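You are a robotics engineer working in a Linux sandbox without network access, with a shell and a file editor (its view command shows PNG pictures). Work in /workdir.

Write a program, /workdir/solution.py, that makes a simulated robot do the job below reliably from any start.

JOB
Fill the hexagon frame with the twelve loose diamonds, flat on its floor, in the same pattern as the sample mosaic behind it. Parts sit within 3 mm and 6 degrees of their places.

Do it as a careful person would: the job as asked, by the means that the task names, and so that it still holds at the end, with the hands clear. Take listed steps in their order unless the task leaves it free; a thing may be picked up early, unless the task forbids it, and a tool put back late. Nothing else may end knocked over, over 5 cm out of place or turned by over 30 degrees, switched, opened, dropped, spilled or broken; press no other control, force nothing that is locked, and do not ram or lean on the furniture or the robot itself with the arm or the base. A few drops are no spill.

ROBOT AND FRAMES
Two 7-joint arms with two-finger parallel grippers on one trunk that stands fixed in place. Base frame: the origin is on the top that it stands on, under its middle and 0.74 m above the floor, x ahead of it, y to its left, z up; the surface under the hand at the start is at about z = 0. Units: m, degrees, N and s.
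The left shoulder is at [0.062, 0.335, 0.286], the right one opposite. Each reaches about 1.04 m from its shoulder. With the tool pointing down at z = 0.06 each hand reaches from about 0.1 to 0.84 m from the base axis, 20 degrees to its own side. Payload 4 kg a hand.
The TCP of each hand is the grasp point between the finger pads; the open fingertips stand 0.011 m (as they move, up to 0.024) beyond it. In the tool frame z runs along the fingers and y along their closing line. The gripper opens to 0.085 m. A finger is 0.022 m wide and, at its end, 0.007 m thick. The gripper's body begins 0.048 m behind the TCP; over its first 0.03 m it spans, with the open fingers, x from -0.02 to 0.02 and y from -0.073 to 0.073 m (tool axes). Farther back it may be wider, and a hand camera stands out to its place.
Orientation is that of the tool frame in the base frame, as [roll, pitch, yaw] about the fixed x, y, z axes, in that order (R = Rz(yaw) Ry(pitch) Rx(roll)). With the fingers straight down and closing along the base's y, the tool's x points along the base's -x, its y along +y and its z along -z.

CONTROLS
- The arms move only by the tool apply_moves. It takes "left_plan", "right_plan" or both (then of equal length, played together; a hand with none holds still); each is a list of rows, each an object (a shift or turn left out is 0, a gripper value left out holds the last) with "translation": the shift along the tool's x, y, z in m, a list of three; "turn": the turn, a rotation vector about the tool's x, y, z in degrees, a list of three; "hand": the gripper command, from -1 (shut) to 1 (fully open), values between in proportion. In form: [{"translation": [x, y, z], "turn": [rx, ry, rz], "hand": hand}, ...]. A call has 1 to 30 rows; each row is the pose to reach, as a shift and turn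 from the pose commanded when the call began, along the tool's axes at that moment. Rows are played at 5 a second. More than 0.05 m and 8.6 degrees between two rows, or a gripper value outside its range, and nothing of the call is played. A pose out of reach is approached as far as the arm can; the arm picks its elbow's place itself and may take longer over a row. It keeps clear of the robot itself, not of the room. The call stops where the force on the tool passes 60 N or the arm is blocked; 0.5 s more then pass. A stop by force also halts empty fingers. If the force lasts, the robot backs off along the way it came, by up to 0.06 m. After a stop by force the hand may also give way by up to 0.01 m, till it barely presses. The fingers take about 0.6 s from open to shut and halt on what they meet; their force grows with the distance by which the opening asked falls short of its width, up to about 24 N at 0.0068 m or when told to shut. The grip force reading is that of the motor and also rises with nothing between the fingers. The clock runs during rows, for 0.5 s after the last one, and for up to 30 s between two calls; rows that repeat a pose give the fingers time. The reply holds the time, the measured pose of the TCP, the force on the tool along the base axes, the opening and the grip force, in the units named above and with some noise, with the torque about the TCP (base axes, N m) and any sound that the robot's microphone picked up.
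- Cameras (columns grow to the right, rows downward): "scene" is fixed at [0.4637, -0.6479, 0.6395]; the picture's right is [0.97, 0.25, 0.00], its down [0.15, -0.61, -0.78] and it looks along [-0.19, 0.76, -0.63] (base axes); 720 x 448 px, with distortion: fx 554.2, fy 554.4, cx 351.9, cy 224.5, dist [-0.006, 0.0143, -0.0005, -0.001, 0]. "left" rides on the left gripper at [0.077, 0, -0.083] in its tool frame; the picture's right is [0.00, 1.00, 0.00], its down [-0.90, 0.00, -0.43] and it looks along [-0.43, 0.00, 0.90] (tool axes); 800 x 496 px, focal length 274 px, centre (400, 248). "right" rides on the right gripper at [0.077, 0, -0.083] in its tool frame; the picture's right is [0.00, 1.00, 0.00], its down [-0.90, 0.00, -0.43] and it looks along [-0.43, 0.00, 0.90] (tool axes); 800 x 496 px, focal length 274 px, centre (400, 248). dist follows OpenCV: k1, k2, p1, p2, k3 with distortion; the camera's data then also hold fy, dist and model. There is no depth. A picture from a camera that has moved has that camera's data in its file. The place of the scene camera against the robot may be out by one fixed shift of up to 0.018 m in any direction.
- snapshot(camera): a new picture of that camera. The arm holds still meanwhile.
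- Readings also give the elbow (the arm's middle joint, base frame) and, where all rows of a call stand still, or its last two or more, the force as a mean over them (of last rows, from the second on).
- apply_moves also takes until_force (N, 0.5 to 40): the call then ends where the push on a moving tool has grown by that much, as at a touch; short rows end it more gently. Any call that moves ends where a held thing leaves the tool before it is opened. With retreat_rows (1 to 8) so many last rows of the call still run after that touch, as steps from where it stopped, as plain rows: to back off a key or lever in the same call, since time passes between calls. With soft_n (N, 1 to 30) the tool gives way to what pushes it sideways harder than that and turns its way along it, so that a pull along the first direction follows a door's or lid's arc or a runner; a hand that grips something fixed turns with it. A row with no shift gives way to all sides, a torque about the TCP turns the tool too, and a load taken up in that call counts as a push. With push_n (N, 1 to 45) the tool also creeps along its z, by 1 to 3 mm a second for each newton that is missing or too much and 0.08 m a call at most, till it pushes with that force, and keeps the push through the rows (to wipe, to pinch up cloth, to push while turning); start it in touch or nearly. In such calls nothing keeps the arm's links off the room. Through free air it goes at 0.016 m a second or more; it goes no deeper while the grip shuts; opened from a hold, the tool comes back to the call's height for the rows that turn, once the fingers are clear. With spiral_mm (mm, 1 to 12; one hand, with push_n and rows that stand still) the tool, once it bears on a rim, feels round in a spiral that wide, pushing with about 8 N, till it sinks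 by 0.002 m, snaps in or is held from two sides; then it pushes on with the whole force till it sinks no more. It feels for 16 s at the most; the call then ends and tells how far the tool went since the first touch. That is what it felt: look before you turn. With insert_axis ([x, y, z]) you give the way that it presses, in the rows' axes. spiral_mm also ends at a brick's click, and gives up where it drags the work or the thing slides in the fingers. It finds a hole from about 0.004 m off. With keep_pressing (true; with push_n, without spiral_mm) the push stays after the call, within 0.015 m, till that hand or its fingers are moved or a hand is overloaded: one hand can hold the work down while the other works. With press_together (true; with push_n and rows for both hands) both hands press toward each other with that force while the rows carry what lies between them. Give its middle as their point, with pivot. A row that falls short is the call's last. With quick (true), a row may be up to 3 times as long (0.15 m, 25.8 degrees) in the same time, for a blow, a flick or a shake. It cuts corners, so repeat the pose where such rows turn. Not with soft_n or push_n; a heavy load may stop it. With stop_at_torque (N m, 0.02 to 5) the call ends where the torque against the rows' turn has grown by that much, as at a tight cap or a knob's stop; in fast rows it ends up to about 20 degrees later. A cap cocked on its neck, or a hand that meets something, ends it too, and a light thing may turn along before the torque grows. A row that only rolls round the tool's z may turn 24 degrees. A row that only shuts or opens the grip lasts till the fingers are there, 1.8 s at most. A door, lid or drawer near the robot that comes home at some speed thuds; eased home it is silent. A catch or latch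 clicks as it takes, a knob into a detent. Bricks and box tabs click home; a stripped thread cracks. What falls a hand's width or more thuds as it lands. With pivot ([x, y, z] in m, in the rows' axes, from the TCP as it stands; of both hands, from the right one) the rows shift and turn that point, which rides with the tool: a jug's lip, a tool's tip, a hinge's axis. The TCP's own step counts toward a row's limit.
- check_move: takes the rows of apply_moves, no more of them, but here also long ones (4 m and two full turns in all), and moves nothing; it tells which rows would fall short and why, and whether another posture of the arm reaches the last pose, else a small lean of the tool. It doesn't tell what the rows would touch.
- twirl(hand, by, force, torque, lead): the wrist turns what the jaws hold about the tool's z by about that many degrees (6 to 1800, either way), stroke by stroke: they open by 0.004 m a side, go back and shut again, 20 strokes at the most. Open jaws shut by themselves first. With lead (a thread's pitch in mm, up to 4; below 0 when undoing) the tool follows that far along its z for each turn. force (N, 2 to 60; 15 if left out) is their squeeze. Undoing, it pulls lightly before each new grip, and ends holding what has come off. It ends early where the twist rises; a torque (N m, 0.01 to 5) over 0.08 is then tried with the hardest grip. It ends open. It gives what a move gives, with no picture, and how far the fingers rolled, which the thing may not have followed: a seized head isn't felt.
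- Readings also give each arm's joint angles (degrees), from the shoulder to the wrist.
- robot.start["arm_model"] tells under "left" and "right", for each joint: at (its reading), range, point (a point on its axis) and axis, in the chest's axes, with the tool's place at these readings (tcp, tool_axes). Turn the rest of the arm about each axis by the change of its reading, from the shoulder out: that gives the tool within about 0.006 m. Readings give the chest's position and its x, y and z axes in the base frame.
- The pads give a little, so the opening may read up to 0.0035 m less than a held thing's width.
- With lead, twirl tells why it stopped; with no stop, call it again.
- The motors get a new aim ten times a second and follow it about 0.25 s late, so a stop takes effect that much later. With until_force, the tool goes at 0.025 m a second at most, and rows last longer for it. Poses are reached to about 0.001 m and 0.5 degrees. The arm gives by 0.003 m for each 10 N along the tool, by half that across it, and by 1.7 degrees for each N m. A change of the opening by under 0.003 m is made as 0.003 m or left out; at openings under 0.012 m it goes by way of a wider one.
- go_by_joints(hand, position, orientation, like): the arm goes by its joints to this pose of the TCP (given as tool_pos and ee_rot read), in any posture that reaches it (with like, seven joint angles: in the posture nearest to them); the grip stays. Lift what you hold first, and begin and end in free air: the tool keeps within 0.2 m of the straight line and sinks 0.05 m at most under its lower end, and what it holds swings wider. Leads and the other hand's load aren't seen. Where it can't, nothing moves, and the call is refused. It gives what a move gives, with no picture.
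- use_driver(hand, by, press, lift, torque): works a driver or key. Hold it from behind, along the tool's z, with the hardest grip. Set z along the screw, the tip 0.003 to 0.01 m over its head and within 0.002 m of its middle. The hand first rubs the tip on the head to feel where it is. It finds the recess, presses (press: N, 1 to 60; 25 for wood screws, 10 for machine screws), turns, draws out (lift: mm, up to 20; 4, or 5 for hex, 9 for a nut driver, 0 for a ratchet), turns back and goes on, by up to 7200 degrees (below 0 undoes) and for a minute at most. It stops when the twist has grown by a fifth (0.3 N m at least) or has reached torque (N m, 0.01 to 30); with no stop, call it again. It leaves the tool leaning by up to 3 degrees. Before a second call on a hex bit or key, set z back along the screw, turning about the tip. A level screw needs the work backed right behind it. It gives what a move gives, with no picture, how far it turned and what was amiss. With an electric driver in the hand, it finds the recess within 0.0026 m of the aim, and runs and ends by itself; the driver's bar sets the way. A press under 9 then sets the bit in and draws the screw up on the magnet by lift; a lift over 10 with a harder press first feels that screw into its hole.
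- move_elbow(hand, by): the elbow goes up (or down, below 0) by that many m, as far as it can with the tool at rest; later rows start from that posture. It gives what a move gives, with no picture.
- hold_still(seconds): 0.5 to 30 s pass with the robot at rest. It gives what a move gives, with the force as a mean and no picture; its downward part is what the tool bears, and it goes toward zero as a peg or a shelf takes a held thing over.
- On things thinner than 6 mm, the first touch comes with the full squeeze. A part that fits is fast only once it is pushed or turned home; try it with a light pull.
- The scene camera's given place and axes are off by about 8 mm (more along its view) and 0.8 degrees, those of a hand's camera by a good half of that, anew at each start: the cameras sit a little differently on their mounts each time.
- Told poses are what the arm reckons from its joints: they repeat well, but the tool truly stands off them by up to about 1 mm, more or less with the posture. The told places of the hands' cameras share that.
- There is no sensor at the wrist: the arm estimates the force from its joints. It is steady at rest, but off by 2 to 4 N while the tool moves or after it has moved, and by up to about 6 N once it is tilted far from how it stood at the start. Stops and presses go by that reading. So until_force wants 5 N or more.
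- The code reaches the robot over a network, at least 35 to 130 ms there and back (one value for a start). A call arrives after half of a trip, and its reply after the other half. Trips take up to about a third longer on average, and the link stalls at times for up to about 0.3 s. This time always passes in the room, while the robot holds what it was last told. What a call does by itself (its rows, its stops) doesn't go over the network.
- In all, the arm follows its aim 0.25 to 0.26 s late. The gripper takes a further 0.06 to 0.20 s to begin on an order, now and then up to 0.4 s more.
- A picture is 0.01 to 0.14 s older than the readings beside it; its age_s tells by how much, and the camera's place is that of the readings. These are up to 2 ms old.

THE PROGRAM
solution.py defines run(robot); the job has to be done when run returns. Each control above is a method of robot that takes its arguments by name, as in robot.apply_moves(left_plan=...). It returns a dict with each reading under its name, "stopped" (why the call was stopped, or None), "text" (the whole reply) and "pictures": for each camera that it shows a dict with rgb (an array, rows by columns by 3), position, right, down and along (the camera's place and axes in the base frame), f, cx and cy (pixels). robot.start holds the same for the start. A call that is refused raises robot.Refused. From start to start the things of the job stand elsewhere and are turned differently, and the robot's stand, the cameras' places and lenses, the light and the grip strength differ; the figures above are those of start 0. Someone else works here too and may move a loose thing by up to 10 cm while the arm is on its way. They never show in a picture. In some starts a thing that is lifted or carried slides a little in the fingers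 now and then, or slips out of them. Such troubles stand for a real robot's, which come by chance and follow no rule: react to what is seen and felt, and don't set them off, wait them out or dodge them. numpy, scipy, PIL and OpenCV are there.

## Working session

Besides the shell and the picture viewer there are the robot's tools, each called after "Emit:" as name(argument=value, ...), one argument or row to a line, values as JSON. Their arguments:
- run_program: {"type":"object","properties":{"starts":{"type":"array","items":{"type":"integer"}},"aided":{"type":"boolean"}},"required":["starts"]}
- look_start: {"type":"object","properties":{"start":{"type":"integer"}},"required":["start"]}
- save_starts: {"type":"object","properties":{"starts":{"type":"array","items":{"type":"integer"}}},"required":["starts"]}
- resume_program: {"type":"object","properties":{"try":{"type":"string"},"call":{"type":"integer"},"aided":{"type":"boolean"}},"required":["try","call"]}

Start 0 reads:
time_s: 0.0
left_tool_pos: [0.4909, 0.4705, 0.2704]
left_ee_rot: [-180.0, 0.0, -180.0]
left_wrist_force: [0.0, 0.0, 0.0]
left_torque: [0.0, 0.0, 0.0]
left_finger_gap: 0.0851
left_gripper_force: 0.1
left_joint angles: [18.1, 28.3, 56.8, 87.9, -24.0, 76.9, -138.9]
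left_elbow: [0.2561, 0.275, 0.6541]
right_tool_pos: [0.3763, -0.0002, 0.2568]
right_ee_rot: [-180.0, 0.0, 180.0]
right_wrist_force: [0.0, 0.0, 0.0]
right_torque: [0.0, 0.0, 0.0]
right_finger_gap: 0.0851
right_gripper_force: 0.1
right_joint angles: [43.7, 22.7, -3.3, 87.4, 1.4, 69.9, 132.7]
right_elbow: [0.181, -0.222, 0.674]
chest position: [0.0001, -0.0001, 0.2857]
chest axes: [[1.0, 0.0004, 0.0], [-0.0004, 1.0, 0.0], [0.0, 0.0, 1.0]]
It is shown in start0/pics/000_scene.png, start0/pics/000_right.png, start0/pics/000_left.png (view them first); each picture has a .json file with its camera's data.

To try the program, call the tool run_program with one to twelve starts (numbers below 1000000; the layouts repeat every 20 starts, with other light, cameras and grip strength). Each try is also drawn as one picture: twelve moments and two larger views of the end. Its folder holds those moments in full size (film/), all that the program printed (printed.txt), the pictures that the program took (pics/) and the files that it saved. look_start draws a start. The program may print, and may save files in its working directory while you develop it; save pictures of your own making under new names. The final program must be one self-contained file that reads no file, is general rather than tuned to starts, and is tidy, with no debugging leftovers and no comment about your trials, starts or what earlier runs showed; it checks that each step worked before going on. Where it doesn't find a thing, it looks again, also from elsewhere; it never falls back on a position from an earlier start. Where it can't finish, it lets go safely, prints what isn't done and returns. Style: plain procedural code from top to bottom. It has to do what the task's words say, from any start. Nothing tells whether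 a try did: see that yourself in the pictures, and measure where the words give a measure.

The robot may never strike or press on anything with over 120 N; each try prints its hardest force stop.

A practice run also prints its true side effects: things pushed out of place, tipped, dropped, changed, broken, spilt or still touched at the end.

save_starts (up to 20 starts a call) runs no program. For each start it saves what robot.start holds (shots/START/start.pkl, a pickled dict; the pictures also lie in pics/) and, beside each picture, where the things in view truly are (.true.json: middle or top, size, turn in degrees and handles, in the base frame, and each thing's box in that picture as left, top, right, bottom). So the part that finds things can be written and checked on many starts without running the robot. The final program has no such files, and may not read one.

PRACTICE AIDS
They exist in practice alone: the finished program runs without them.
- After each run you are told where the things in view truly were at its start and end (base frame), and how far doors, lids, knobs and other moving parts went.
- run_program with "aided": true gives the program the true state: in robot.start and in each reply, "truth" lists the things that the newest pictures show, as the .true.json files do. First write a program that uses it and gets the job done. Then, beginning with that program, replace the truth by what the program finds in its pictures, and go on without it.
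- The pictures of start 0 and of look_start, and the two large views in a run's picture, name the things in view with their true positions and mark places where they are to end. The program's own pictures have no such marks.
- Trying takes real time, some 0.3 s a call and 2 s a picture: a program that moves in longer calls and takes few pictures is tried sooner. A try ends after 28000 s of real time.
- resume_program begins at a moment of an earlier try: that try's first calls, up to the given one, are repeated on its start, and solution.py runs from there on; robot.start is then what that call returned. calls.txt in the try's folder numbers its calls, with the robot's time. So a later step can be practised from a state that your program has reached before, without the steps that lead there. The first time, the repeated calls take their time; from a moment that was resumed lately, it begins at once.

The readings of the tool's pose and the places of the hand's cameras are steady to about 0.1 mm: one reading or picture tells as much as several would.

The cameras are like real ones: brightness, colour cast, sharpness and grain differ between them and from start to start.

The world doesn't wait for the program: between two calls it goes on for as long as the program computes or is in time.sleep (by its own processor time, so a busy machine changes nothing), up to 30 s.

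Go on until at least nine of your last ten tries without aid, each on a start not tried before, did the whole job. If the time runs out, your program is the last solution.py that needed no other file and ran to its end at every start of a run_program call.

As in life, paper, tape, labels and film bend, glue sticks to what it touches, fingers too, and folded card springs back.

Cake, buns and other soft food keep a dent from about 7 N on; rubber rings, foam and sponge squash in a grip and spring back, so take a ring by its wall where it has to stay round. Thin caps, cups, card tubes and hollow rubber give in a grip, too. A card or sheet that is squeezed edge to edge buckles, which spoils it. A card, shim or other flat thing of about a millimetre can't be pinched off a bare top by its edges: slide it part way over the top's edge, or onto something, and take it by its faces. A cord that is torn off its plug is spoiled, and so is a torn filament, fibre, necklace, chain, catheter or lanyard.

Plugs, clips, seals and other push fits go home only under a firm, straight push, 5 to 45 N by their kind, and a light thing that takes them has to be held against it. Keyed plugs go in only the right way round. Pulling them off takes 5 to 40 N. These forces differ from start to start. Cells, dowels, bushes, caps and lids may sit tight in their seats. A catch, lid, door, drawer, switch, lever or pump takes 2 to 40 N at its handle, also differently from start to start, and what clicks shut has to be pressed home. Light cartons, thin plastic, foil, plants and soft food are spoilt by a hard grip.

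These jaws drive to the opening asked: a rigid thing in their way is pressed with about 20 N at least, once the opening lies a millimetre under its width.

```bash
cd /workdir; ls -laR . | head -50; for f in start0/pics/*.json; do echo $f; cat $f; echo; done; nproc; free -g; python3 -c "import cv2,scipy,numpy;print(cv2.__version__,scipy.__version__,numpy.__version__)"
```

```text
.:
total 16
drwxr-xr-x  4 agent agent 4096 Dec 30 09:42 .
drwxr-xr-x 22 root  root  4096 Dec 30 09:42 ..
drwxr-xr-x  2 agent agent 4096 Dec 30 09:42 pics
drwxr-xr-x  3 agent agent 4096 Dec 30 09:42 start0

./pics:
total 8
drwxr-xr-x 2 agent agent 4096 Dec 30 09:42 .
drwxr-xr-x 4 agent agent 4096 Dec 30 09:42 ..

./start0:
total 12
drwxr-xr-x 3 agent agent 4096 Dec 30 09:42 .
drwxr-xr-x 4 agent agent 4096 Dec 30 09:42 ..
drwxr-xr-x 2 agent agent 4096 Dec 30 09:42 pics

./start0/pics:
total 1588
drwxr-xr-x 2 agent agent   4096 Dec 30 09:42 .
drwxr-xr-x 3 agent agent   4096 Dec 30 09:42 ..
-rw-r--r-- 1 agent agent    194 Jan  1  1970 000_left.json
-rw-r--r-- 1 agent agent 513334 Jan  1  1970 000_left.png
-rw-r--r-- 1 agent agent    194 Jan  1  1970 000_right.json
-rw-r--r-- 1 agent agent 623370 Jan  1  1970 000_right.png
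-rw-r--r-- 1 agent agent    276 Jan  1  1970 000_scene.json
-rw-r--r-- 1 agent agent 461246 Jan  1  1970 000_scene.png
start0/pics/000_left.json
{"position": [0.4149, 0.4706, 0.3531], "right": [-0.0014, 1.0, -0.0003], "down": [0.9034, 0.0014, 0.429], "along": [0.429, 0.0003, -0.9034], "f": 273.7, "cx": 400.0, "cy": 248.0, "age_s": 0.038}
start0/pics/000_right.json
{"position": [0.3, -0.0003, 0.3406], "right": [-0.0018, 1.0, -0.0005], "down": [0.9032, 0.0018, 0.4293], "along": [0.4293, 0.0003, -0.9032], "f": 273.7, "cx": 400.0, "cy": 248.0, "age_s": 0.021}
start0/pics/000_scene.json
{"position": [0.4637, -0.6479, 0.6395], "right": [0.9692, 0.2461, 0.0], "down": [0.1539, -0.6059, -0.7805], "along": [-0.1921, 0.7565, -0.6252], "f": 554.2, "cx": 351.9, "cy": 224.5, "fy": 554.4, "dist": [-0.006, 0.0143, -0.0005, -0.001, 0], "model": "radial", "age_s": 0.029}
2
               total        used        free      shared  buff/cache   available
Mem:               3           0           3           0           0           3
Swap:              0           0           0
4.12.0 1.16.1 2.3.5
```

View /workdir/start0/pics/000_scene.png

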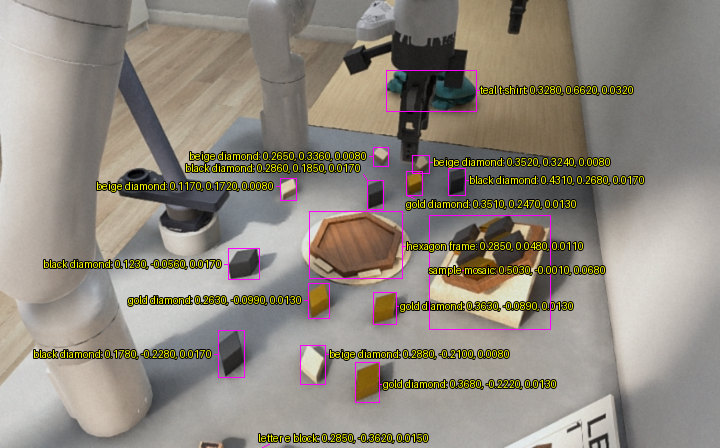

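View /workdir/start0/pics/000_right.png

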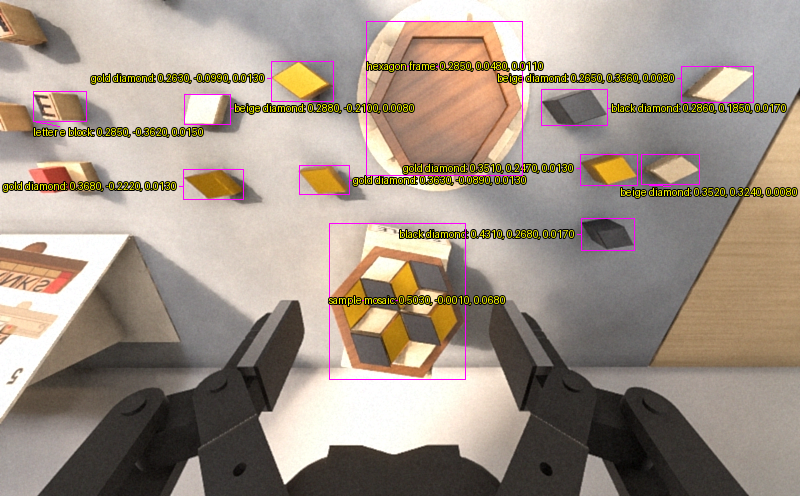

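View /workdir/start0/pics/000_left.png

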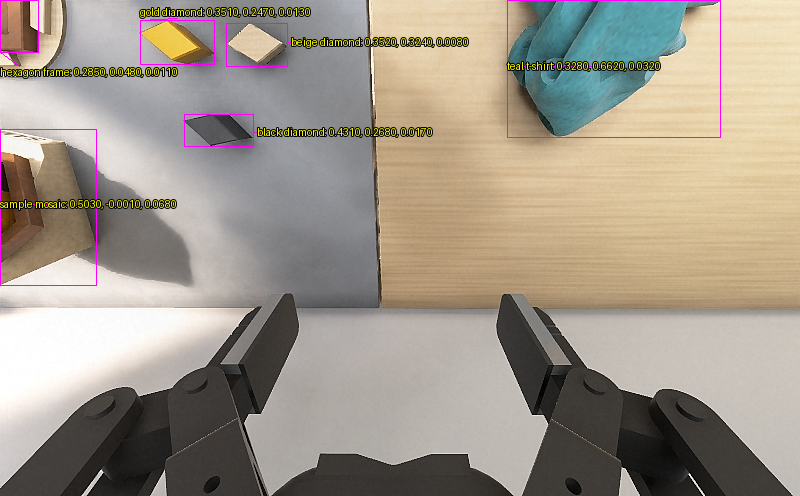

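Emit:
save_starts(
  starts=[0,1,2,3,4,5,6,7,8,9,10,11,12,13,14,15,16,17,18,19],
)

```text
shots/0: start.pkl, pics/000_scene.true.json, pics/000_right.true.json, pics/000_left.true.json
shots/1: start.pkl, pics/000_scene.true.json, pics/000_right.true.json, pics/000_left.true.json
shots/2: start.pkl, pics/000_scene.true.json, pics/000_right.true.json, pics/000_left.true.json
shots/3: start.pkl, pics/000_scene.true.json, pics/000_right.true.json, pics/000_left.true.json
shots/4: start.pkl, pics/000_scene.true.json, pics/000_right.true.json, pics/000_left.true.json
shots/5: start.pkl, pics/000_scene.true.json, pics/000_right.true.json, pics/000_left.true.json
shots/6: start.pkl, pics/000_scene.true.json, pics/000_right.true.json, pics/000_left.true.json
shots/7: start.pkl, pics/000_scene.true.json, pics/000_right.true.json, pics/000_left.true.json
shots/8: start.pkl, pics/000_scene.true.json, pics/000_right.true.json, pics/000_left.true.json
shots/9: start.pkl, pics/000_scene.true.json, pics/000_right.true.json, pics/000_left.true.json
shots/10: start.pkl, pics/000_scene.true.json, pics/000_right.true.json, pics/000_left.true.json
shots/11: start.pkl, pics/000_scene.true.json, pics/000_right.true.json, pics/000_left.true.json
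shots/12: start.pkl, pics/000_scene.true.json, pics/000_right.true.json, pics/000_left.true.json
shots/13: start.pkl, pics/000_scene.true.json, pics/000_right.true.json, pics/000_left.true.json
shots/14: start.pkl, pics/000_scene.true.json, pics/000_right.true.json, pics/000_left.true.json
shots/15: start.pkl, pics/000_scene.true.json, pics/000_right.true.json, pics/000_left.true.json
shots/16: start.pkl, pics/000_scene.true.json, pics/000_right.true.json, pics/000_left.true.json
shots/17: start.pkl, pics/000_scene.true.json, pics/000_right.true.json, pics/000_left.true.json
shots/18: start.pkl, pics/000_scene.true.json, pics/000_right.true.json, pics/000_left.true.json
shots/19: start.pkl, pics/000_scene.true.json, pics/000_right.true.json, pics/000_left.true.json
```

```bash
cd /workdir; cat shots/0/pics/000_scene.true.json; echo; python3 -c "
import pickle
s=pickle.load(open('shots/0/start.pkl','rb'))
for k,v in s.items():
    if k=='pictures':
        for c,p in v.items(): print(c,{a:(b if a!='rgb' else b.shape) for a,b in p.items()})
    else: print(k,repr(v))
"; ls shots/0/pics
```

```text
{"time_s": 0.0, "things": [{"name": "beige diamond", "centre": [0.117, 0.172, 0.008], "size": [0.058, 0.033, 0.016], "yaw": -91.0, "tilt": 0, "foot_top_z": [0.0, 0.016], "box": [280, 178, 296, 200]}, {"name": "beige diamond", "centre": [0.288, -0.21, 0.008], "size": [0.058, 0.033, 0.016], "yaw": -61.0, "tilt": 0, "foot_top_z": [0.0, 0.016], "box": [300, 345, 325, 384]}, {"name": "beige diamond", "centre": [0.352, 0.324, 0.008], "size": [0.058, 0.033, 0.016], "yaw": -89.0, "tilt": 0, "foot_top_z": [0.0, 0.016], "box": [412, 155, 429, 173]}, {"name": "beige diamond", "centre": [0.265, 0.336, 0.008], "size": [0.058, 0.033, 0.016], "yaw": -70.0, "tilt": 0, "foot_top_z": [0.0, 0.016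], "box": [373, 147, 388, 166]}, {"name": "gold diamond", "centre": [0.263, -0.099, 0.013], "size": [0.058, 0.033, 0.025], "yaw": 85.0, "tilt": 0, "foot_top_z": [0.0, 0.025], "box": [308, 283, 329, 318]}, {"name": "gold diamond", "centre": [0.363, -0.089, 0.013], "size": [0.058, 0.033, 0.025], "yaw": -114.0, "tilt": 0, "foot_top_z": [0.0, 0.025], "box": [373, 292, 396, 324]}, {"name": "gold diamond", "centre": [0.351, 0.247, 0.013], "size": [0.058, 0.033, 0.025], "yaw": -103.0, "tilt": 0, "foot_top_z": [0.0, 0.025], "box": [406, 171, 422, 195]}, {"name": "gold diamond", "centre": [0.368, -0.222, 0.013], "size": [0.058, 0.033, 0.025], "yaw": -110.0, "tilt": 0, "foot_top_z": [0.0, 0.025], "box": [355, 362, 379, 402]}, {"name": "black diamond", "centre": [0.431, 0.268, 0.017], "size": [0.058, 0.033, 0.034], "yaw": -109.0, "tilt": 0, "foot_top_z": [0.0, 0.034], "box": [448, 168, 465, 195]}, {"name": "black diamond", "centre": [0.178, -0.228, 0.017], "size": [0.058, 0.033, 0.034], "yaw": -86.0, "tilt": 0, "foot_top_z": [0.0, 0.034], "box": [218, 330, 244, 377]}, {"name": "black diamond", "centre": [0.123, -0.056, 0.017], "size": [0.058, 0.033, 0.034], "yaw": -120.0, "tilt": 0, "foot_top_z": [0.0, 0.034], "box": [228, 248, 259, 279]}, {"name": "black diamond", "centre": [0.286, 0.185, 0.017], "size": [0.058, 0.033, 0.034], "yaw": -103.0, "tilt": 0, "foot_top_z": [0.0, 0.034], "box": [367, 180, 383, 209]}, {"name": "sample mosaic", "centre": [0.503, -0.001, 0.068], "size": [0.166, 0.14, 0.137], "yaw": -102.0, "tilt": 0, "foot_top_z": [0.0, 0.137], "box": [429, 215, 550, 329]}, {"name": "hexagon frame", "centre": [0.285, 0.048, 0.011], "size": [0.166, 0.144, 0.013], "yaw": -90.0, "tilt": 0, "foot_top_z": [0.004, 0.017], "box": [309, 211, 402, 278]}, {"name": "teal t-shirt", "centre":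 [0.328, 0.662, 0.032], "corners": [[0.206, 0.682, 0.001], [0.295, 0.573, 0.018], [0.436, 0.646, 0.029], [0.314, 0.771, 0.013]], "top_z": 0.098, "own_corners": [[0.302, 0.634, 0.002], [0.313, 0.693, 0.001], [0.298, 0.752, 0.001], [0.372, 0.617, 0.001]], "lies_open": 0.19, "neck": [0.343, 0.685, 0.061], "box": [386, 70, 476, 111]}, {"name": "letter e block", "centre": [0.285, -0.362, 0.015], "size": [0.018, 0.026, 0.029], "yaw": -96.0, "tilt": 0, "foot_top_z": [0.0, 0.029], "box": [258, 449, 281, 457]}]}
stopped None
text 'time_s: 0.0\nleft_tool_pos: [0.4909, 0.4705, 0.2704]\nleft_ee_rot: [-180.0, 0.0, -180.0]\nleft_wrist_force: [0.0, 0.0, 0.0]\nleft_torque: [0.0, 0.0, 0.0]\nleft_finger_gap: 0.0851\nleft_gripper_force: 0.1\nleft_joint angles: [18.1, 28.3, 56.8, 87.9, -24.0, 76.9, -138.9]\nleft_elbow: [0.2561, 0.275, 0.6541]\nright_tool_pos: [0.3763, -0.0002, 0.2568]\nright_ee_rot: [-180.0, 0.0, 180.0]\nright_wrist_force: [0.0, 0.0, 0.0]\nright_torque: [0.0, 0.0, 0.0]\nright_finger_gap: 0.0851\nright_gripper_force: 0.1\nright_joint angles: [43.7, 22.7, -3.3, 87.4, 1.4, 69.9, 132.7]\nright_elbow: [0.181, -0.222, 0.674]\nchest position: [0.0001, -0.0001, 0.2857]\nchest axes: [[1.0, 0.0004, 0.0], [-0.0004, 1.0, 0.0], [0.0, 0.0, 1.0]]'
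time_s 0.0
left_tool_pos [0.4909, 0.4705, 0.2704]
left_ee_rot [-180.0, 0.0, -180.0]
left_wrist_force [0.0, 0.0, 0.0]
left_torque [0.0, 0.0, 0.0]
left_finger_gap 0.0851
left_gripper_force 0.1
left_joint angles [18.1, 28.3, 56.8, 87.9, -24.0, 76.9, -138.9]
left_elbow [0.2561, 0.275, 0.6541]
right_tool_pos [0.3763, -0.0002, 0.2568]
right_ee_rot [-180.0, 0.0, 180.0]
right_wrist_force [0.0, 0.0, 0.0]
right_torque [0.0, 0.0, 0.0]
right_finger_gap 0.0851
right_gripper_force 0.1
right_joint angles [43.7, 22.7, -3.3, 87.4, 1.4, 69.9, 132.7]
right_elbow [0.181, -0.222, 0.674]
chest position [0.0001, -0.0001, 0.2857]
chest axes [[1.0, 0.0004, 0.0], [-0.0004, 1.0, 0.0], [0.0, 0.0, 1.0]]
scene {'position': array([ 0.4637, -0.6479,  0.6395]), 'right': array([0.9692, 0.2461, 0.    ]), 'down': array([ 0.1539, -0.6059, -0.7805]), 'along': array([-0.1921,  0.7565, -0.6252]), 'f': 554.2, 'cx': 351.9, 'cy': 224.5, 'fy': 554.4, 'dist': array([-0.006 ,  0.0143, -0.0005, -0.001 ,  0.    ]), 'model': 'radial', 'age_s': 0.029, 'rgb': (448, 720, 3)}
right {'position': array([ 3.000e-01, -3.000e-04,  3.406e-01]), 'right': array([-1.8e-03,  1.0e+00, -5.0e-04]), 'down': array([0.9032, 0.0018, 0.4293]), 'along': array([ 4.293e-01,  3.000e-04, -9.032e-01]), 'f': 273.7, 'cx': 400.0, 'cy': 248.0, 'age_s': 0.021, 'rgb': (496, 800, 3)}
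left {'position': array([0.4149, 0.4706, 0.3531]), 'right': array([-1.4e-03,  1.0e+00, -3.0e-04]), 'down': array([0.9034, 0.0014, 0.429 ]), 'along': array([ 4.290e-01,  3.000e-04, -9.034e-01]), 'f': 273.7, 'cx': 400.0, 'cy': 248.0, 'age_s': 0.038, 'rgb': (496, 800, 3)}
arm_model {'left': {'at': [18.1, 28.28, 56.79, 87.89, -24.01, 76.9, -138.94], 'range': [[-175.0, 175.0], [-126.0, 126.0], [-175.0, 175.0], [2.0, 145.0], [-175.0, 175.0], [-117.0, 117.0], [-175.0, 175.0]], 'point': [[0.06, 0.33, -0.1283], [0.0617, 0.3351, 0.0], [0.1584, 0.3102, 0.1853], [0.2565, 0.2745, 0.3681], [0.413, 0.403, 0.3183], [0.4909, 0.4706, 0.2942], [0.491, 0.4705, 0.1268]], 'axis': [[0.0, 0.0, -1.0], [0.3106, 0.9505, 0.0], [0.4503, -0.1472, 0.8807], [-0.5302, 0.7495, 0.3964], [0.7345, 0.6396, -0.2268], [-0.6567, 0.7542, 0.0], [-0.0001, -0.0001, -1.0]], 'slides': [False, False, False, False, False, False, False], 'tcp': [0.491, 0.4705, -0.0153], 'tool_axes': [[-1.0, 0.0002, 0.0001], [0.0002, 1.0, -0.0001], [-0.0001, -0.0001, -1.0]]}, 'right': {'at': [43.73, 22.7, -3.33, 87.44, 1.39, 69.91, 132.74], 'range': [[-175.0, 175.0], [-126.0, 126.0], [-175.0, 175.0], [2.0, 145.0], [-175.0, 175.0], [-117.0, 117.0], [-175.0, 175.0]], 'point': [[0.06, -0.33, -0.1283], [0.0637, -0.3339, 0.0], [0.1268, -0.2824, 0.1941], [0.1808, -0.2219, 0.3883], [0.309, -0.0737, 0.3169], [0.3763, -0.0005, 0.2805], [0.3762, -0.0005, 0.113]], 'axis': [[0.0, 0.0, 1.0], [-0.6913, 0.7226, 0.0], [-0.2788, -0.2668, -0.9225], [-0.7288, 0.6843, 0.0224], [-0.6372, -0.6899, 0.3436], [-0.7347, 0.6784, -0.0003], [-0.0002, 0.0002, 1.0]], 'slides': [False, False, False, False, False, False, False], 'tcp': [0.3763, -0.0005, -0.029], 'tool_axes': [[-1.0, -0.0003, -0.0002], [-0.0003, 1.0, -0.0002], [0.0002, -0.0002, -1.0]]}}
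000_left.json
000_left.png
000_left.true.json
000_right.json
000_right.png
000_right.true.json
000_scene.json
000_scene.png
000_scene.true.json
```

```bash
cd /workdir; mkdir -p dev; cat > dev/ov.py <<'E'
import pickle,json,numpy as np,cv2
for s in range(20):
    S=pickle.load(open(f'shots/{s}/start.pkl','rb'))
    T={}
    for c in ['scene','right','left']:
        for t in json.load(open(f'shots/{s}/pics/000_{c}.true.json'))['things']:
            T[(t['name'],tuple(t['centre']))]=t
    print('==',s,S['left_tool_pos'],S['right_tool_pos'],S['right_ee_rot'],S['chest position'],S['pictures']['scene']['position'],S['pictures']['right']['f'])
    d=[t for t in T.values() if 'diamond' in t['name']]
    print('  ',len(d),' '.join(f"{t['name'][:2]}({t['centre'][0]:.2f},{t['centre'][1]:.2f},{t['yaw']:.0f})" for t in d), set((t['name'][:5],tuple(t['size'])) for t in d))
    for t in T.values():
        if 'diamond' not in t['name']: print('   ',t['name'],t['centre'],t.get('size'),t.get('yaw'),t.get('foot_top_z'))
E
python3 dev/ov.py
```

```text
== 0 [0.4909, 0.4705, 0.2704] [0.3763, -0.0002, 0.2568] [-180.0, 0.0, 180.0] [0.0001, -0.0001, 0.2857] [ 0.4637 -0.6479  0.6395] 273.7
   12 be(0.12,0.17,-91) be(0.29,-0.21,-61) be(0.35,0.32,-89) be(0.27,0.34,-70) go(0.26,-0.10,85) go(0.36,-0.09,-114) go(0.35,0.25,-103) go(0.37,-0.22,-110) bl(0.43,0.27,-109) bl(0.18,-0.23,-86) bl(0.12,-0.06,-120) bl(0.29,0.18,-103) {('beige', (0.058, 0.033, 0.016)), ('black', (0.058, 0.033, 0.034)), ('gold ', (0.058, 0.033, 0.025))}
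    sample mosaic [0.503, -0.001, 0.068] [0.166, 0.14, 0.137] -102.0 [0.0, 0.137]
    hexagon frame [0.285, 0.048, 0.011] [0.166, 0.144, 0.013] -90.0 [0.004, 0.017]
    teal t-shirt [0.328, 0.662, 0.032] None None None
    letter e block [0.285, -0.362, 0.015] [0.018, 0.026, 0.029] -96.0 [0.0, 0.029]
== 1 [0.5405, 0.4097, 0.2798] [0.4562, -0.0544, 0.2466] [-180.0, -0.1, -179.9] [-0.0001, -0.0001, 0.2858] [ 0.3553 -0.6698  0.6981] 273.7
   12 be(0.25,0.15,105) be(0.30,-0.27,-50) be(0.34,0.25,-80) be(0.28,0.28,-91) go(0.25,-0.15,-103) go(0.38,-0.14,4) go(0.40,0.15,-70) go(0.40,-0.21,-17) bl(0.45,0.24,146) bl(0.17,-0.25,-76) bl(0.14,-0.09,-105) bl(0.15,0.09,-92) {('beige', (0.058, 0.033, 0.016)), ('black', (0.058, 0.033, 0.034)), ('gold ', (0.058, 0.033, 0.025))}
    sample mosaic [0.549, -0.024, 0.068] [0.166, 0.14, 0.137] -95.0 [0.0, 0.137]
    hexagon frame [0.285, -0.002, 0.011] [0.166, 0.144, 0.013] -90.0 [0.004, 0.017]
    teal t-shirt [0.328, 0.612, 0.032] None None None
== 2 [0.4817, 0.5173, 0.3433] [0.3758, -0.0081, 0.3442] [-179.9, -0.1, 180.0] [0.0001, 0.0002, 0.2857] [ 0.3648 -0.8273  1.0627] 273.7
   12 be(0.17,0.12,-82) be(0.37,-0.27,-59) be(0.30,0.28,-52) be(0.09,0.17,-86) go(0.41,-0.06,-124) go(0.39,-0.16,-109) go(0.36,0.19,-76) go(0.23,-0.28,-97) bl(0.43,0.16,-76) bl(0.12,-0.11,-61) bl(0.22,-0.13,-110) bl(0.29,0.14,-100) {('beige', (0.058, 0.033, 0.016)), ('black', (0.058, 0.033, 0.034)), ('gold ', (0.058, 0.033, 0.025))}
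    sample mosaic [0.553, -0.015, 0.068] [0.166, 0.14, 0.137] -102.0 [0.0, 0.137]
    hexagon frame [0.285, -0.002, 0.011] [0.166, 0.144, 0.013] -90.0 [0.004, 0.017]
    teal t-shirt [0.328, 0.612, 0.032] None None None
== 3 [0.4964, 0.3467, 0.2479] [0.4474, -0.1063, 0.2917] [180.0, 0.0, -180.0] [-0.0002, -0.0001, 0.2858] [ 0.2857 -0.6942  0.6324] 273.7
   12 be(0.16,0.10,-61) be(0.34,-0.18,-77) be(0.29,0.27,-32) be(0.16,0.23,-83) go(0.24,-0.14,-118) go(0.42,-0.12,-6) go(0.39,0.13,-65) go(0.43,-0.20,159) bl(0.39,0.25,-91) bl(0.13,-0.19,28) bl(0.16,-0.10,-71) bl(0.28,0.15,-102) {('beige', (0.058, 0.033, 0.016)), ('black', (0.058, 0.033, 0.034)), ('gold ', (0.058, 0.033, 0.025))}
    sample mosaic [0.529, 0.064, 0.068] [0.166, 0.14, 0.137] -72.0 [0.0, 0.137]
    hexagon frame [0.285, -0.002, 0.011] [0.166, 0.144, 0.013] -90.0 [0.004, 0.017]
    teal t-shirt [0.328, 0.612, 0.032] None None None
    end stop [0.36, -0.447, 0.021] [0.016, 0.026, 0.034] -90.0 [0.004, 0.038]
== 4 [0.4513, 0.3014, 0.3487] [0.3733, -0.0449, 0.3264] [180.0, 0.1, -180.0] [-0.0, -0.0001, 0.2858] [ 0.4122 -0.7425  1.1273] 273.7
   12 be(0.21,0.12,-91) be(0.42,-0.27,-96) be(0.38,0.24,-41) be(0.21,0.27,98) go(0.29,-0.14,-86) go(0.34,-0.15,-87) go(0.45,0.14,-86) go(0.44,-0.17,-87) bl(0.48,0.24,-131) bl(0.19,-0.24,115) bl(0.18,-0.09,-81) bl(0.34,0.15,-111) {('beige', (0.058, 0.033, 0.016)), ('black', (0.058, 0.033, 0.034)), ('gold ', (0.058, 0.033, 0.025))}
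    hexagon frame [0.335, -0.002, 0.011] [0.166, 0.144, 0.013] -90.0 [0.004, 0.017]
    sample mosaic [0.584, -0.061, 0.068] [0.166, 0.14, 0.137] -95.0 [0.0, 0.137]
    teal t-shirt [0.378, 0.611, 0.032] None None None
== 5 [0.4982, 0.4323, 0.2991] [0.3753, 0.0027, 0.2465] [-180.0, -0.1, 179.9] [0.0002, -0.0001, 0.2859] [ 0.464  -0.6088  0.7485] 273.7
   12 be(0.14,0.11,-68) be(0.27,-0.28,-69) be(0.30,0.26,-101) be(0.22,0.28,114) go(0.28,-0.14,-105) go(0.42,-0.12,-115) go(0.35,0.17,-87) go(0.38,-0.27,-75) bl(0.38,0.28,-122) bl(0.09,-0.11,-119) bl(0.17,-0.15,-117) bl(0.28,0.15,-104) {('beige', (0.058, 0.033, 0.016)), ('black', (0.058, 0.033, 0.034)), ('gold ', (0.058, 0.033, 0.025))}
    sample mosaic [0.494, 0.029, 0.068] [0.166, 0.14, 0.137] -77.0 [0.0, 0.137]
    hexagon frame [0.285, -0.002, 0.011] [0.166, 0.144, 0.013] -90.0 [0.004, 0.017]
    teal t-shirt [0.328, 0.612, 0.032] None None None
== 6 [0.4997, 0.5463, 0.2701] [0.3762, -0.0049, 0.2854] [180.0, 0.0, 180.0] [0.0001, 0.0001, 0.2859] [0.3589 0.859  0.7609] 273.7
   12 be(0.08,0.10,-90) be(0.27,-0.18,-85) be(0.31,0.32,-96) be(0.14,0.25,-59) go(0.27,-0.10,-95) go(0.39,-0.10,-93) go(0.40,0.14,-84) go(0.40,-0.20,-115) bl(0.44,0.26,-114) bl(0.07,-0.11,9) bl(0.19,-0.09,-62) bl(0.28,0.19,-108) {('beige', (0.058, 0.033, 0.016)), ('black', (0.058, 0.033, 0.034)), ('gold ', (0.058, 0.033, 0.025))}
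    sample mosaic [0.538, -0.007, 0.068] [0.166, 0.14, 0.137] -98.0 [0.0, 0.137]
    hexagon frame [0.285, 0.048, 0.011] [0.166, 0.144, 0.013] -90.0 [0.004, 0.017]
    teal t-shirt [0.328, 0.662, 0.032] None None None
== 7 [0.4651, 0.2815, 0.3285] [0.4517, -0.0846, 0.2791] [180.0, 0.0, -179.9] [-0.0001, 0.0001, 0.2857] [0.2711 0.6419 0.7364] 273.7
   12 be(0.09,0.08,-67) be(0.20,-0.22,67) be(0.29,0.25,-77) be(0.20,0.17,-114) go(0.21,-0.14,-85) go(0.46,-0.12,-15) go(0.41,0.17,-67) go(0.45,-0.23,-81) bl(0.48,0.15,-69) bl(0.11,-0.21,127) bl(0.12,-0.06,-76) bl(0.29,0.13,-118) {('beige', (0.058, 0.033, 0.016)), ('black', (0.058, 0.033, 0.034)), ('gold ', (0.058, 0.033, 0.025))}
    sample mosaic [0.49, 0.014, 0.068] [0.166, 0.14, 0.137] -84.0 [0.0, 0.137]
    hexagon frame [0.285, -0.002, 0.011] [0.166, 0.144, 0.013] -90.0 [0.004, 0.017]
== 8 [0.4379, 0.3223, 0.2412] [0.3756, -0.0237, 0.2837] [180.0, 0.0, 180.0] [0.0001, -0.0001, 0.2858] [ 0.516  -0.6373  0.7204] 273.7
   12 be(0.21,0.20,-75) be(0.34,-0.14,57) be(0.36,0.29,-92) be(0.26,0.28,8) go(0.25,-0.11,-108) go(0.44,-0.10,-90) go(0.43,0.18,-47) go(0.42,-0.23,-84) bl(0.43,0.30,141) bl(0.24,-0.23,-114) bl(0.16,-0.01,-88) bl(0.33,0.18,-108) {('beige', (0.058, 0.033, 0.016)), ('black', (0.058, 0.033, 0.034)), ('gold ', (0.058, 0.033, 0.025))}
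    hexagon frame [0.335, 0.048, 0.011] [0.166, 0.144, 0.013] -90.0 [0.004, 0.017]
    sample mosaic [0.605, 0.001, 0.068] [0.166, 0.14, 0.137] -119.0 [0.0, 0.137]
    teal t-shirt [0.378, 0.662, 0.032] None None None
    letter e block [0.335, -0.362, 0.015] [0.018, 0.026, 0.029] -96.0 [0.0, 0.029]
== 9 [0.412, 0.2045, 0.3049] [0.5122, -0.182, 0.2426] [-180.0, 0.1, 180.0] [0.0001, -0.0, 0.2858] [0.4686 0.663  0.6414] 273.7
   12 be(0.15,0.05,-39) be(0.38,-0.16,-116) be(0.20,0.22,-68) be(0.18,0.14,-102) go(0.29,-0.16,-70) go(0.48,-0.08,-104) go(0.42,0.15,-119) go(0.47,-0.21,-73) bl(0.47,0.25,90) bl(0.19,-0.17,-88) bl(0.22,-0.08,-96) bl(0.33,0.15,-111) {('beige', (0.058, 0.033, 0.016)), ('black', (0.058, 0.033, 0.034)), ('gold ', (0.058, 0.033, 0.025))}
    sample mosaic [0.57, 0.103, 0.068] [0.166, 0.14, 0.137] -104.0 [0.0, 0.137]
    hexagon frame [0.335, -0.002, 0.011] [0.166, 0.144, 0.013] -90.0 [0.004, 0.017]
    end stop [0.41, -0.447, 0.021] [0.016, 0.026, 0.034] -90.0 [0.004, 0.038]
    letter e block [0.335, -0.412, 0.015] [0.018, 0.026, 0.029] -96.0 [0.0, 0.029]
== 10 [0.4201, 0.3458, 0.3346] [0.4522, -0.0833, 0.3042] [-179.9, 0.0, -179.9] [0.0002, -0.0001, 0.2858] [ 0.3346 -0.6675  0.627 ] 273.7
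   12 be(0.13,0.08,-48) be(0.17,-0.22,-110) be(0.29,0.26,-65) be(0.15,0.25,-75) go(0.23,-0.15,-83) go(0.33,-0.16,-48) go(0.43,0.15,-154) go(0.39,-0.26,-70) bl(0.39,0.23,-111) bl(0.15,-0.13,-113) bl(0.14,-0.03,-132) bl(0.27,0.14,-96) {('beige', (0.058, 0.033, 0.016)), ('black', (0.058, 0.033, 0.034)), ('gold ', (0.058, 0.033, 0.025))}
    sample mosaic [0.548, -0.024, 0.068] [0.166, 0.14, 0.137] -61.0 [0.0, 0.137]
    hexagon frame [0.285, -0.002, 0.011] [0.166, 0.144, 0.013] -90.0 [0.004, 0.017]
    teal t-shirt [0.328, 0.612, 0.032] None None None
== 11 [0.389, 0.2454, 0.3051] [0.4528, -0.0783, 0.3066] [179.9, 0.0, -179.9] [-0.0, 0.0, 0.2858] [ 0.5082 -0.8086  1.0512] 273.7
   12 be(0.14,0.05,-95) be(0.30,-0.28,-86) be(0.22,0.17,-73) be(0.37,0.28,6) go(0.32,-0.14,-113) go(0.41,-0.15,-139) go(0.46,0.13,-69) go(0.42,-0.24,-93) bl(0.53,0.18,-74) bl(0.14,-0.22,-73) bl(0.23,-0.16,-23) bl(0.33,0.14,-105) {('beige', (0.058, 0.033, 0.016)), ('black', (0.058, 0.033, 0.034)), ('gold ', (0.058, 0.033, 0.025))}
    sample mosaic [0.567, -0.047, 0.068] [0.166, 0.14, 0.137] -66.0 [0.0, 0.137]
    hexagon frame [0.335, -0.002, 0.011] [0.166, 0.144, 0.013] -90.0 [0.004, 0.017]
== 12 [0.3819, 0.3871, 0.328] [0.3763, 0.009, 0.3153] [179.9, 0.0, 180.0] [-0.0001, 0.0001, 0.2859] [ 0.4524 -0.6368  0.6935] 273.7
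   12 be(0.13,0.12,-60) be(0.27,-0.18,-103) be(0.25,0.19,-43) be(0.18,0.21,-86) go(0.47,0.03,-74) go(0.33,-0.10,-94) go(0.42,0.22,-74) go(0.49,-0.16,-59) bl(0.46,0.30,-105) bl(0.15,-0.14,-65) bl(0.15,0.02,-69) bl(0.34,0.20,-111) {('beige', (0.058, 0.033, 0.016)), ('black', (0.058, 0.033, 0.034)), ('gold ', (0.058, 0.033, 0.025))}
    hexagon frame [0.335, 0.048, 0.011] [0.166, 0.144, 0.013] -90.0 [0.004, 0.017]
    sample mosaic [0.612, 0.046, 0.068] [0.166, 0.14, 0.137] -75.0 [0.0, 0.137]
    teal t-shirt [0.378, 0.662, 0.032] None None None
== 13 [0.5195, 0.5866, 0.2421] [0.3721, 0.0539, 0.287] [180.0, 0.0, 180.0] [0.0, -0.0002, 0.2857] [0.1733 1.0187 0.6426] 273.7
   12 be(0.20,0.18,-68) be(0.22,-0.16,-66) be(0.35,0.31,83) be(0.23,0.33,12) go(0.33,-0.11,-88) go(0.47,-0.04,-93) go(0.42,0.22,-38) go(0.45,-0.21,-101) bl(0.42,0.30,-88) bl(0.13,-0.14,-87) bl(0.20,-0.07,-124) bl(0.34,0.19,-120) {('beige', (0.058, 0.033, 0.016)), ('black', (0.058, 0.033, 0.034)), ('gold ', (0.058, 0.033, 0.025))}
    teal t-shirt [0.378, 0.662, 0.032] None None None
    hexagon frame [0.335, 0.048, 0.011] [0.166, 0.144, 0.013] -90.0 [0.004, 0.017]
    sample mosaic [0.576, 0.177, 0.068] [0.166, 0.14, 0.137] -61.0 [0.0, 0.137]
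== 14 [0.4463, 0.4404, 0.3393] [0.374, 0.0401, 0.28] [-180.0, 0.0, 180.0] [-0.0001, -0.0001, 0.2856] [ 0.5383 -0.5489  0.6609] 273.7
   12 be(0.10,0.08,40) be(0.34,-0.21,-69) be(0.28,0.19,-86) be(0.19,0.29,-86) go(0.33,-0.09,12) go(0.46,-0.05,-111) go(0.44,0.21,60) go(0.42,-0.22,-122) bl(0.43,0.30,-77) bl(0.19,-0.06,-65) bl(0.26,-0.14,-104) bl(0.34,0.20,-92) {('beige', (0.058, 0.033, 0.016)), ('black', (0.058, 0.033, 0.034)), ('gold ', (0.058, 0.033, 0.025))}
    hexagon frame [0.335, 0.048, 0.011] [0.166, 0.144, 0.013] -90.0 [0.004, 0.017]
    sample mosaic [0.6, -0.028, 0.068] [0.166, 0.14, 0.137] -117.0 [0.0, 0.137]
    teal t-shirt [0.378, 0.662, 0.032] None None None
== 15 [0.4425, 0.5596, 0.3067] [0.4504, 0.0911, 0.2853] [180.0, 0.0, -179.9] [0.0001, -0.0, 0.2858] [ 0.5462 -0.4639  0.8028] 273.7
   12 be(0.14,0.21,136) be(0.28,-0.05,-60) be(0.34,0.36,-76) be(0.15,0.29,-111) go(0.21,-0.03,-83) go(0.38,-0.05,-128) go(0.42,0.24,-59) go(0.47,-0.07,-124) bl(0.41,0.33,-129) bl(0.19,-0.11,-1) bl(0.19,0.07,-131) bl(0.34,0.24,-112) {('beige', (0.058, 0.033, 0.016)), ('black', (0.058, 0.033, 0.034)), ('gold ', (0.058, 0.033, 0.025))}
    sample mosaic [0.581, 0.22, 0.068] [0.166, 0.14, 0.137] -125.0 [0.0, 0.137]
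    hexagon frame [0.335, 0.098, 0.011] [0.166, 0.144, 0.013] -90.0 [0.004, 0.017]
    teal t-shirt [0.378, 0.712, 0.032] None None None
== 16 [0.408, 0.5404, 0.2895] [0.3767, 0.0047, 0.2571] [179.9, 0.2, -179.9] [0.0002, 0.0001, 0.2857] [ 0.312  -0.558   0.6868] 273.7
   12 be(0.14,0.17,-53) be(0.37,-0.10,-66) be(0.27,0.35,-102) be(0.18,0.33,-80) go(0.19,-0.07,-98) go(0.30,-0.05,-102) go(0.36,0.23,90) go(0.44,-0.11,-76) bl(0.38,0.31,-88) bl(0.13,-0.03,-114) bl(0.11,0.08,-87) bl(0.28,0.24,-106) {('beige', (0.058, 0.033, 0.016)), ('black', (0.058, 0.033, 0.034)), ('gold ', (0.058, 0.033, 0.025))}
    sample mosaic [0.522, 0.113, 0.068] [0.166, 0.14, 0.137] -115.0 [0.0, 0.137]
    hexagon frame [0.285, 0.098, 0.011] [0.166, 0.144, 0.013] -90.0 [0.004, 0.017]
    teal t-shirt [0.328, 0.712, 0.032] None None None
    letter e block [0.285, -0.312, 0.015] [0.018, 0.026, 0.029] -96.0 [0.0, 0.029]
== 17 [0.5196, 0.4608, 0.2405] [0.4511, -0.0893, 0.2637] [180.0, 0.0, -180.0] [0.0, 0.0002, 0.2858] [ 0.3406 -0.5849  0.7626] 273.7
   12 be(0.11,0.08,-85) be(0.27,-0.18,87) be(0.29,0.28,65) be(0.17,0.27,-123) go(0.21,-0.17,-107) go(0.34,-0.14,-143) go(0.36,0.15,-69) go(0.45,-0.25,-67) bl(0.46,0.20,-118) bl(0.14,-0.21,-94) bl(0.13,-0.06,-70) bl(0.28,0.14,-110) {('beige', (0.058, 0.033, 0.016)), ('black', (0.058, 0.033, 0.034)), ('gold ', (0.058, 0.033, 0.025))}
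    sample mosaic [0.545, -0.037, 0.068] [0.166, 0.14, 0.137] -73.0 [0.0, 0.137]
    hexagon frame [0.285, -0.002, 0.011] [0.166, 0.144, 0.013] -90.0 [0.004, 0.017]
    teal t-shirt [0.328, 0.611, 0.032] None None None
    end stop [0.36, -0.447, 0.021] [0.016, 0.026, 0.034] -90.0 [0.004, 0.038]
== 18 [0.504, 0.3729, 0.3469] [0.3757, -0.0026, 0.299] [-180.0, 0.0, -179.9] [0.0, 0.0002, 0.2857] [ 0.5606 -0.5109  0.6877] 273.7
   12 be(0.14,0.08,-74) be(0.27,-0.16,-77) be(0.43,0.29,-74) be(0.16,0.22,-114) go(0.35,-0.10,-106) go(0.43,-0.09,-137) go(0.47,0.17,-75) go(0.44,-0.17,3) bl(0.52,0.28,-130) bl(0.17,-0.11,-79) bl(0.17,-0.00,20) bl(0.34,0.18,-112) {('beige', (0.058, 0.033, 0.016)), ('black', (0.058, 0.033, 0.034)), ('gold ', (0.058, 0.033, 0.025))}
    hexagon frame [0.335, 0.048, 0.011] [0.166, 0.144, 0.013] -90.0 [0.004, 0.017]
    sample mosaic [0.567, -0.011, 0.068] [0.166, 0.14, 0.137] -85.0 [0.0, 0.137]
    teal t-shirt [0.378, 0.661, 0.032] None None None
== 19 [0.5225, 0.2598, 0.262] [0.4348, -0.1483, 0.3329] [180.0, 0.0, -179.9] [-0.0002, -0.0001, 0.2859] [ 0.5562 -0.6315  0.6107] 273.7
   12 be(0.11,0.08,-49) be(0.35,-0.26,-64) be(0.29,0.25,-96) be(0.17,0.17,-96) go(0.24,-0.15,-109) go(0.33,-0.15,-101) go(0.35,0.13,-169) go(0.46,-0.24,-97) bl(0.39,0.22,-129) bl(0.17,-0.26,-120) bl(0.14,-0.11,-102) bl(0.28,0.14,-105) {('beige', (0.058, 0.033, 0.016)), ('black', (0.058, 0.033, 0.034)), ('gold ', (0.058, 0.033, 0.025))}
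    sample mosaic [0.532, 0.036, 0.068] [0.166, 0.14, 0.137] -70.0 [0.0, 0.137]
    hexagon frame [0.285, -0.002, 0.011] [0.166, 0.144, 0.013] -90.0 [0.004, 0.017]
    end stop [0.36, -0.447, 0.021] [0.016, 0.026, 0.034] -90.0 [0.004, 0.038]
    letter e block [0.285, -0.412, 0.015] [0.018, 0.026, 0.029] -96.0 [0.0, 0.029]
```

```bash
cd /workdir; cat > dev/mont.py <<'E'
import pickle,numpy as np,cv2
for cam in ['scene','right']:
  for g in range(2):
    ims=[]
    for s in range(g*10,g*10+10):
        S=pickle.load(open(f'shots/{s}/start.pkl','rb'))
        im=cv2.resize(S['pictures'][cam]['rgb'][:,:,::-1],(640,398),interpolation=cv2.INTER_AREA)
        cv2.putText(im,str(s),(5,25),0,0.9,(0,0,255),2)
        ims.append(im)
    ims+= [ims[0]*0]*2
    cv2.imwrite(f'dev/m_{cam}{g}.jpg',np.vstack([np.hstack(ims[i:i+3]) for i in range(0,12,3)]))
E
python3 dev/mont.py
```

```text
(no output)
```

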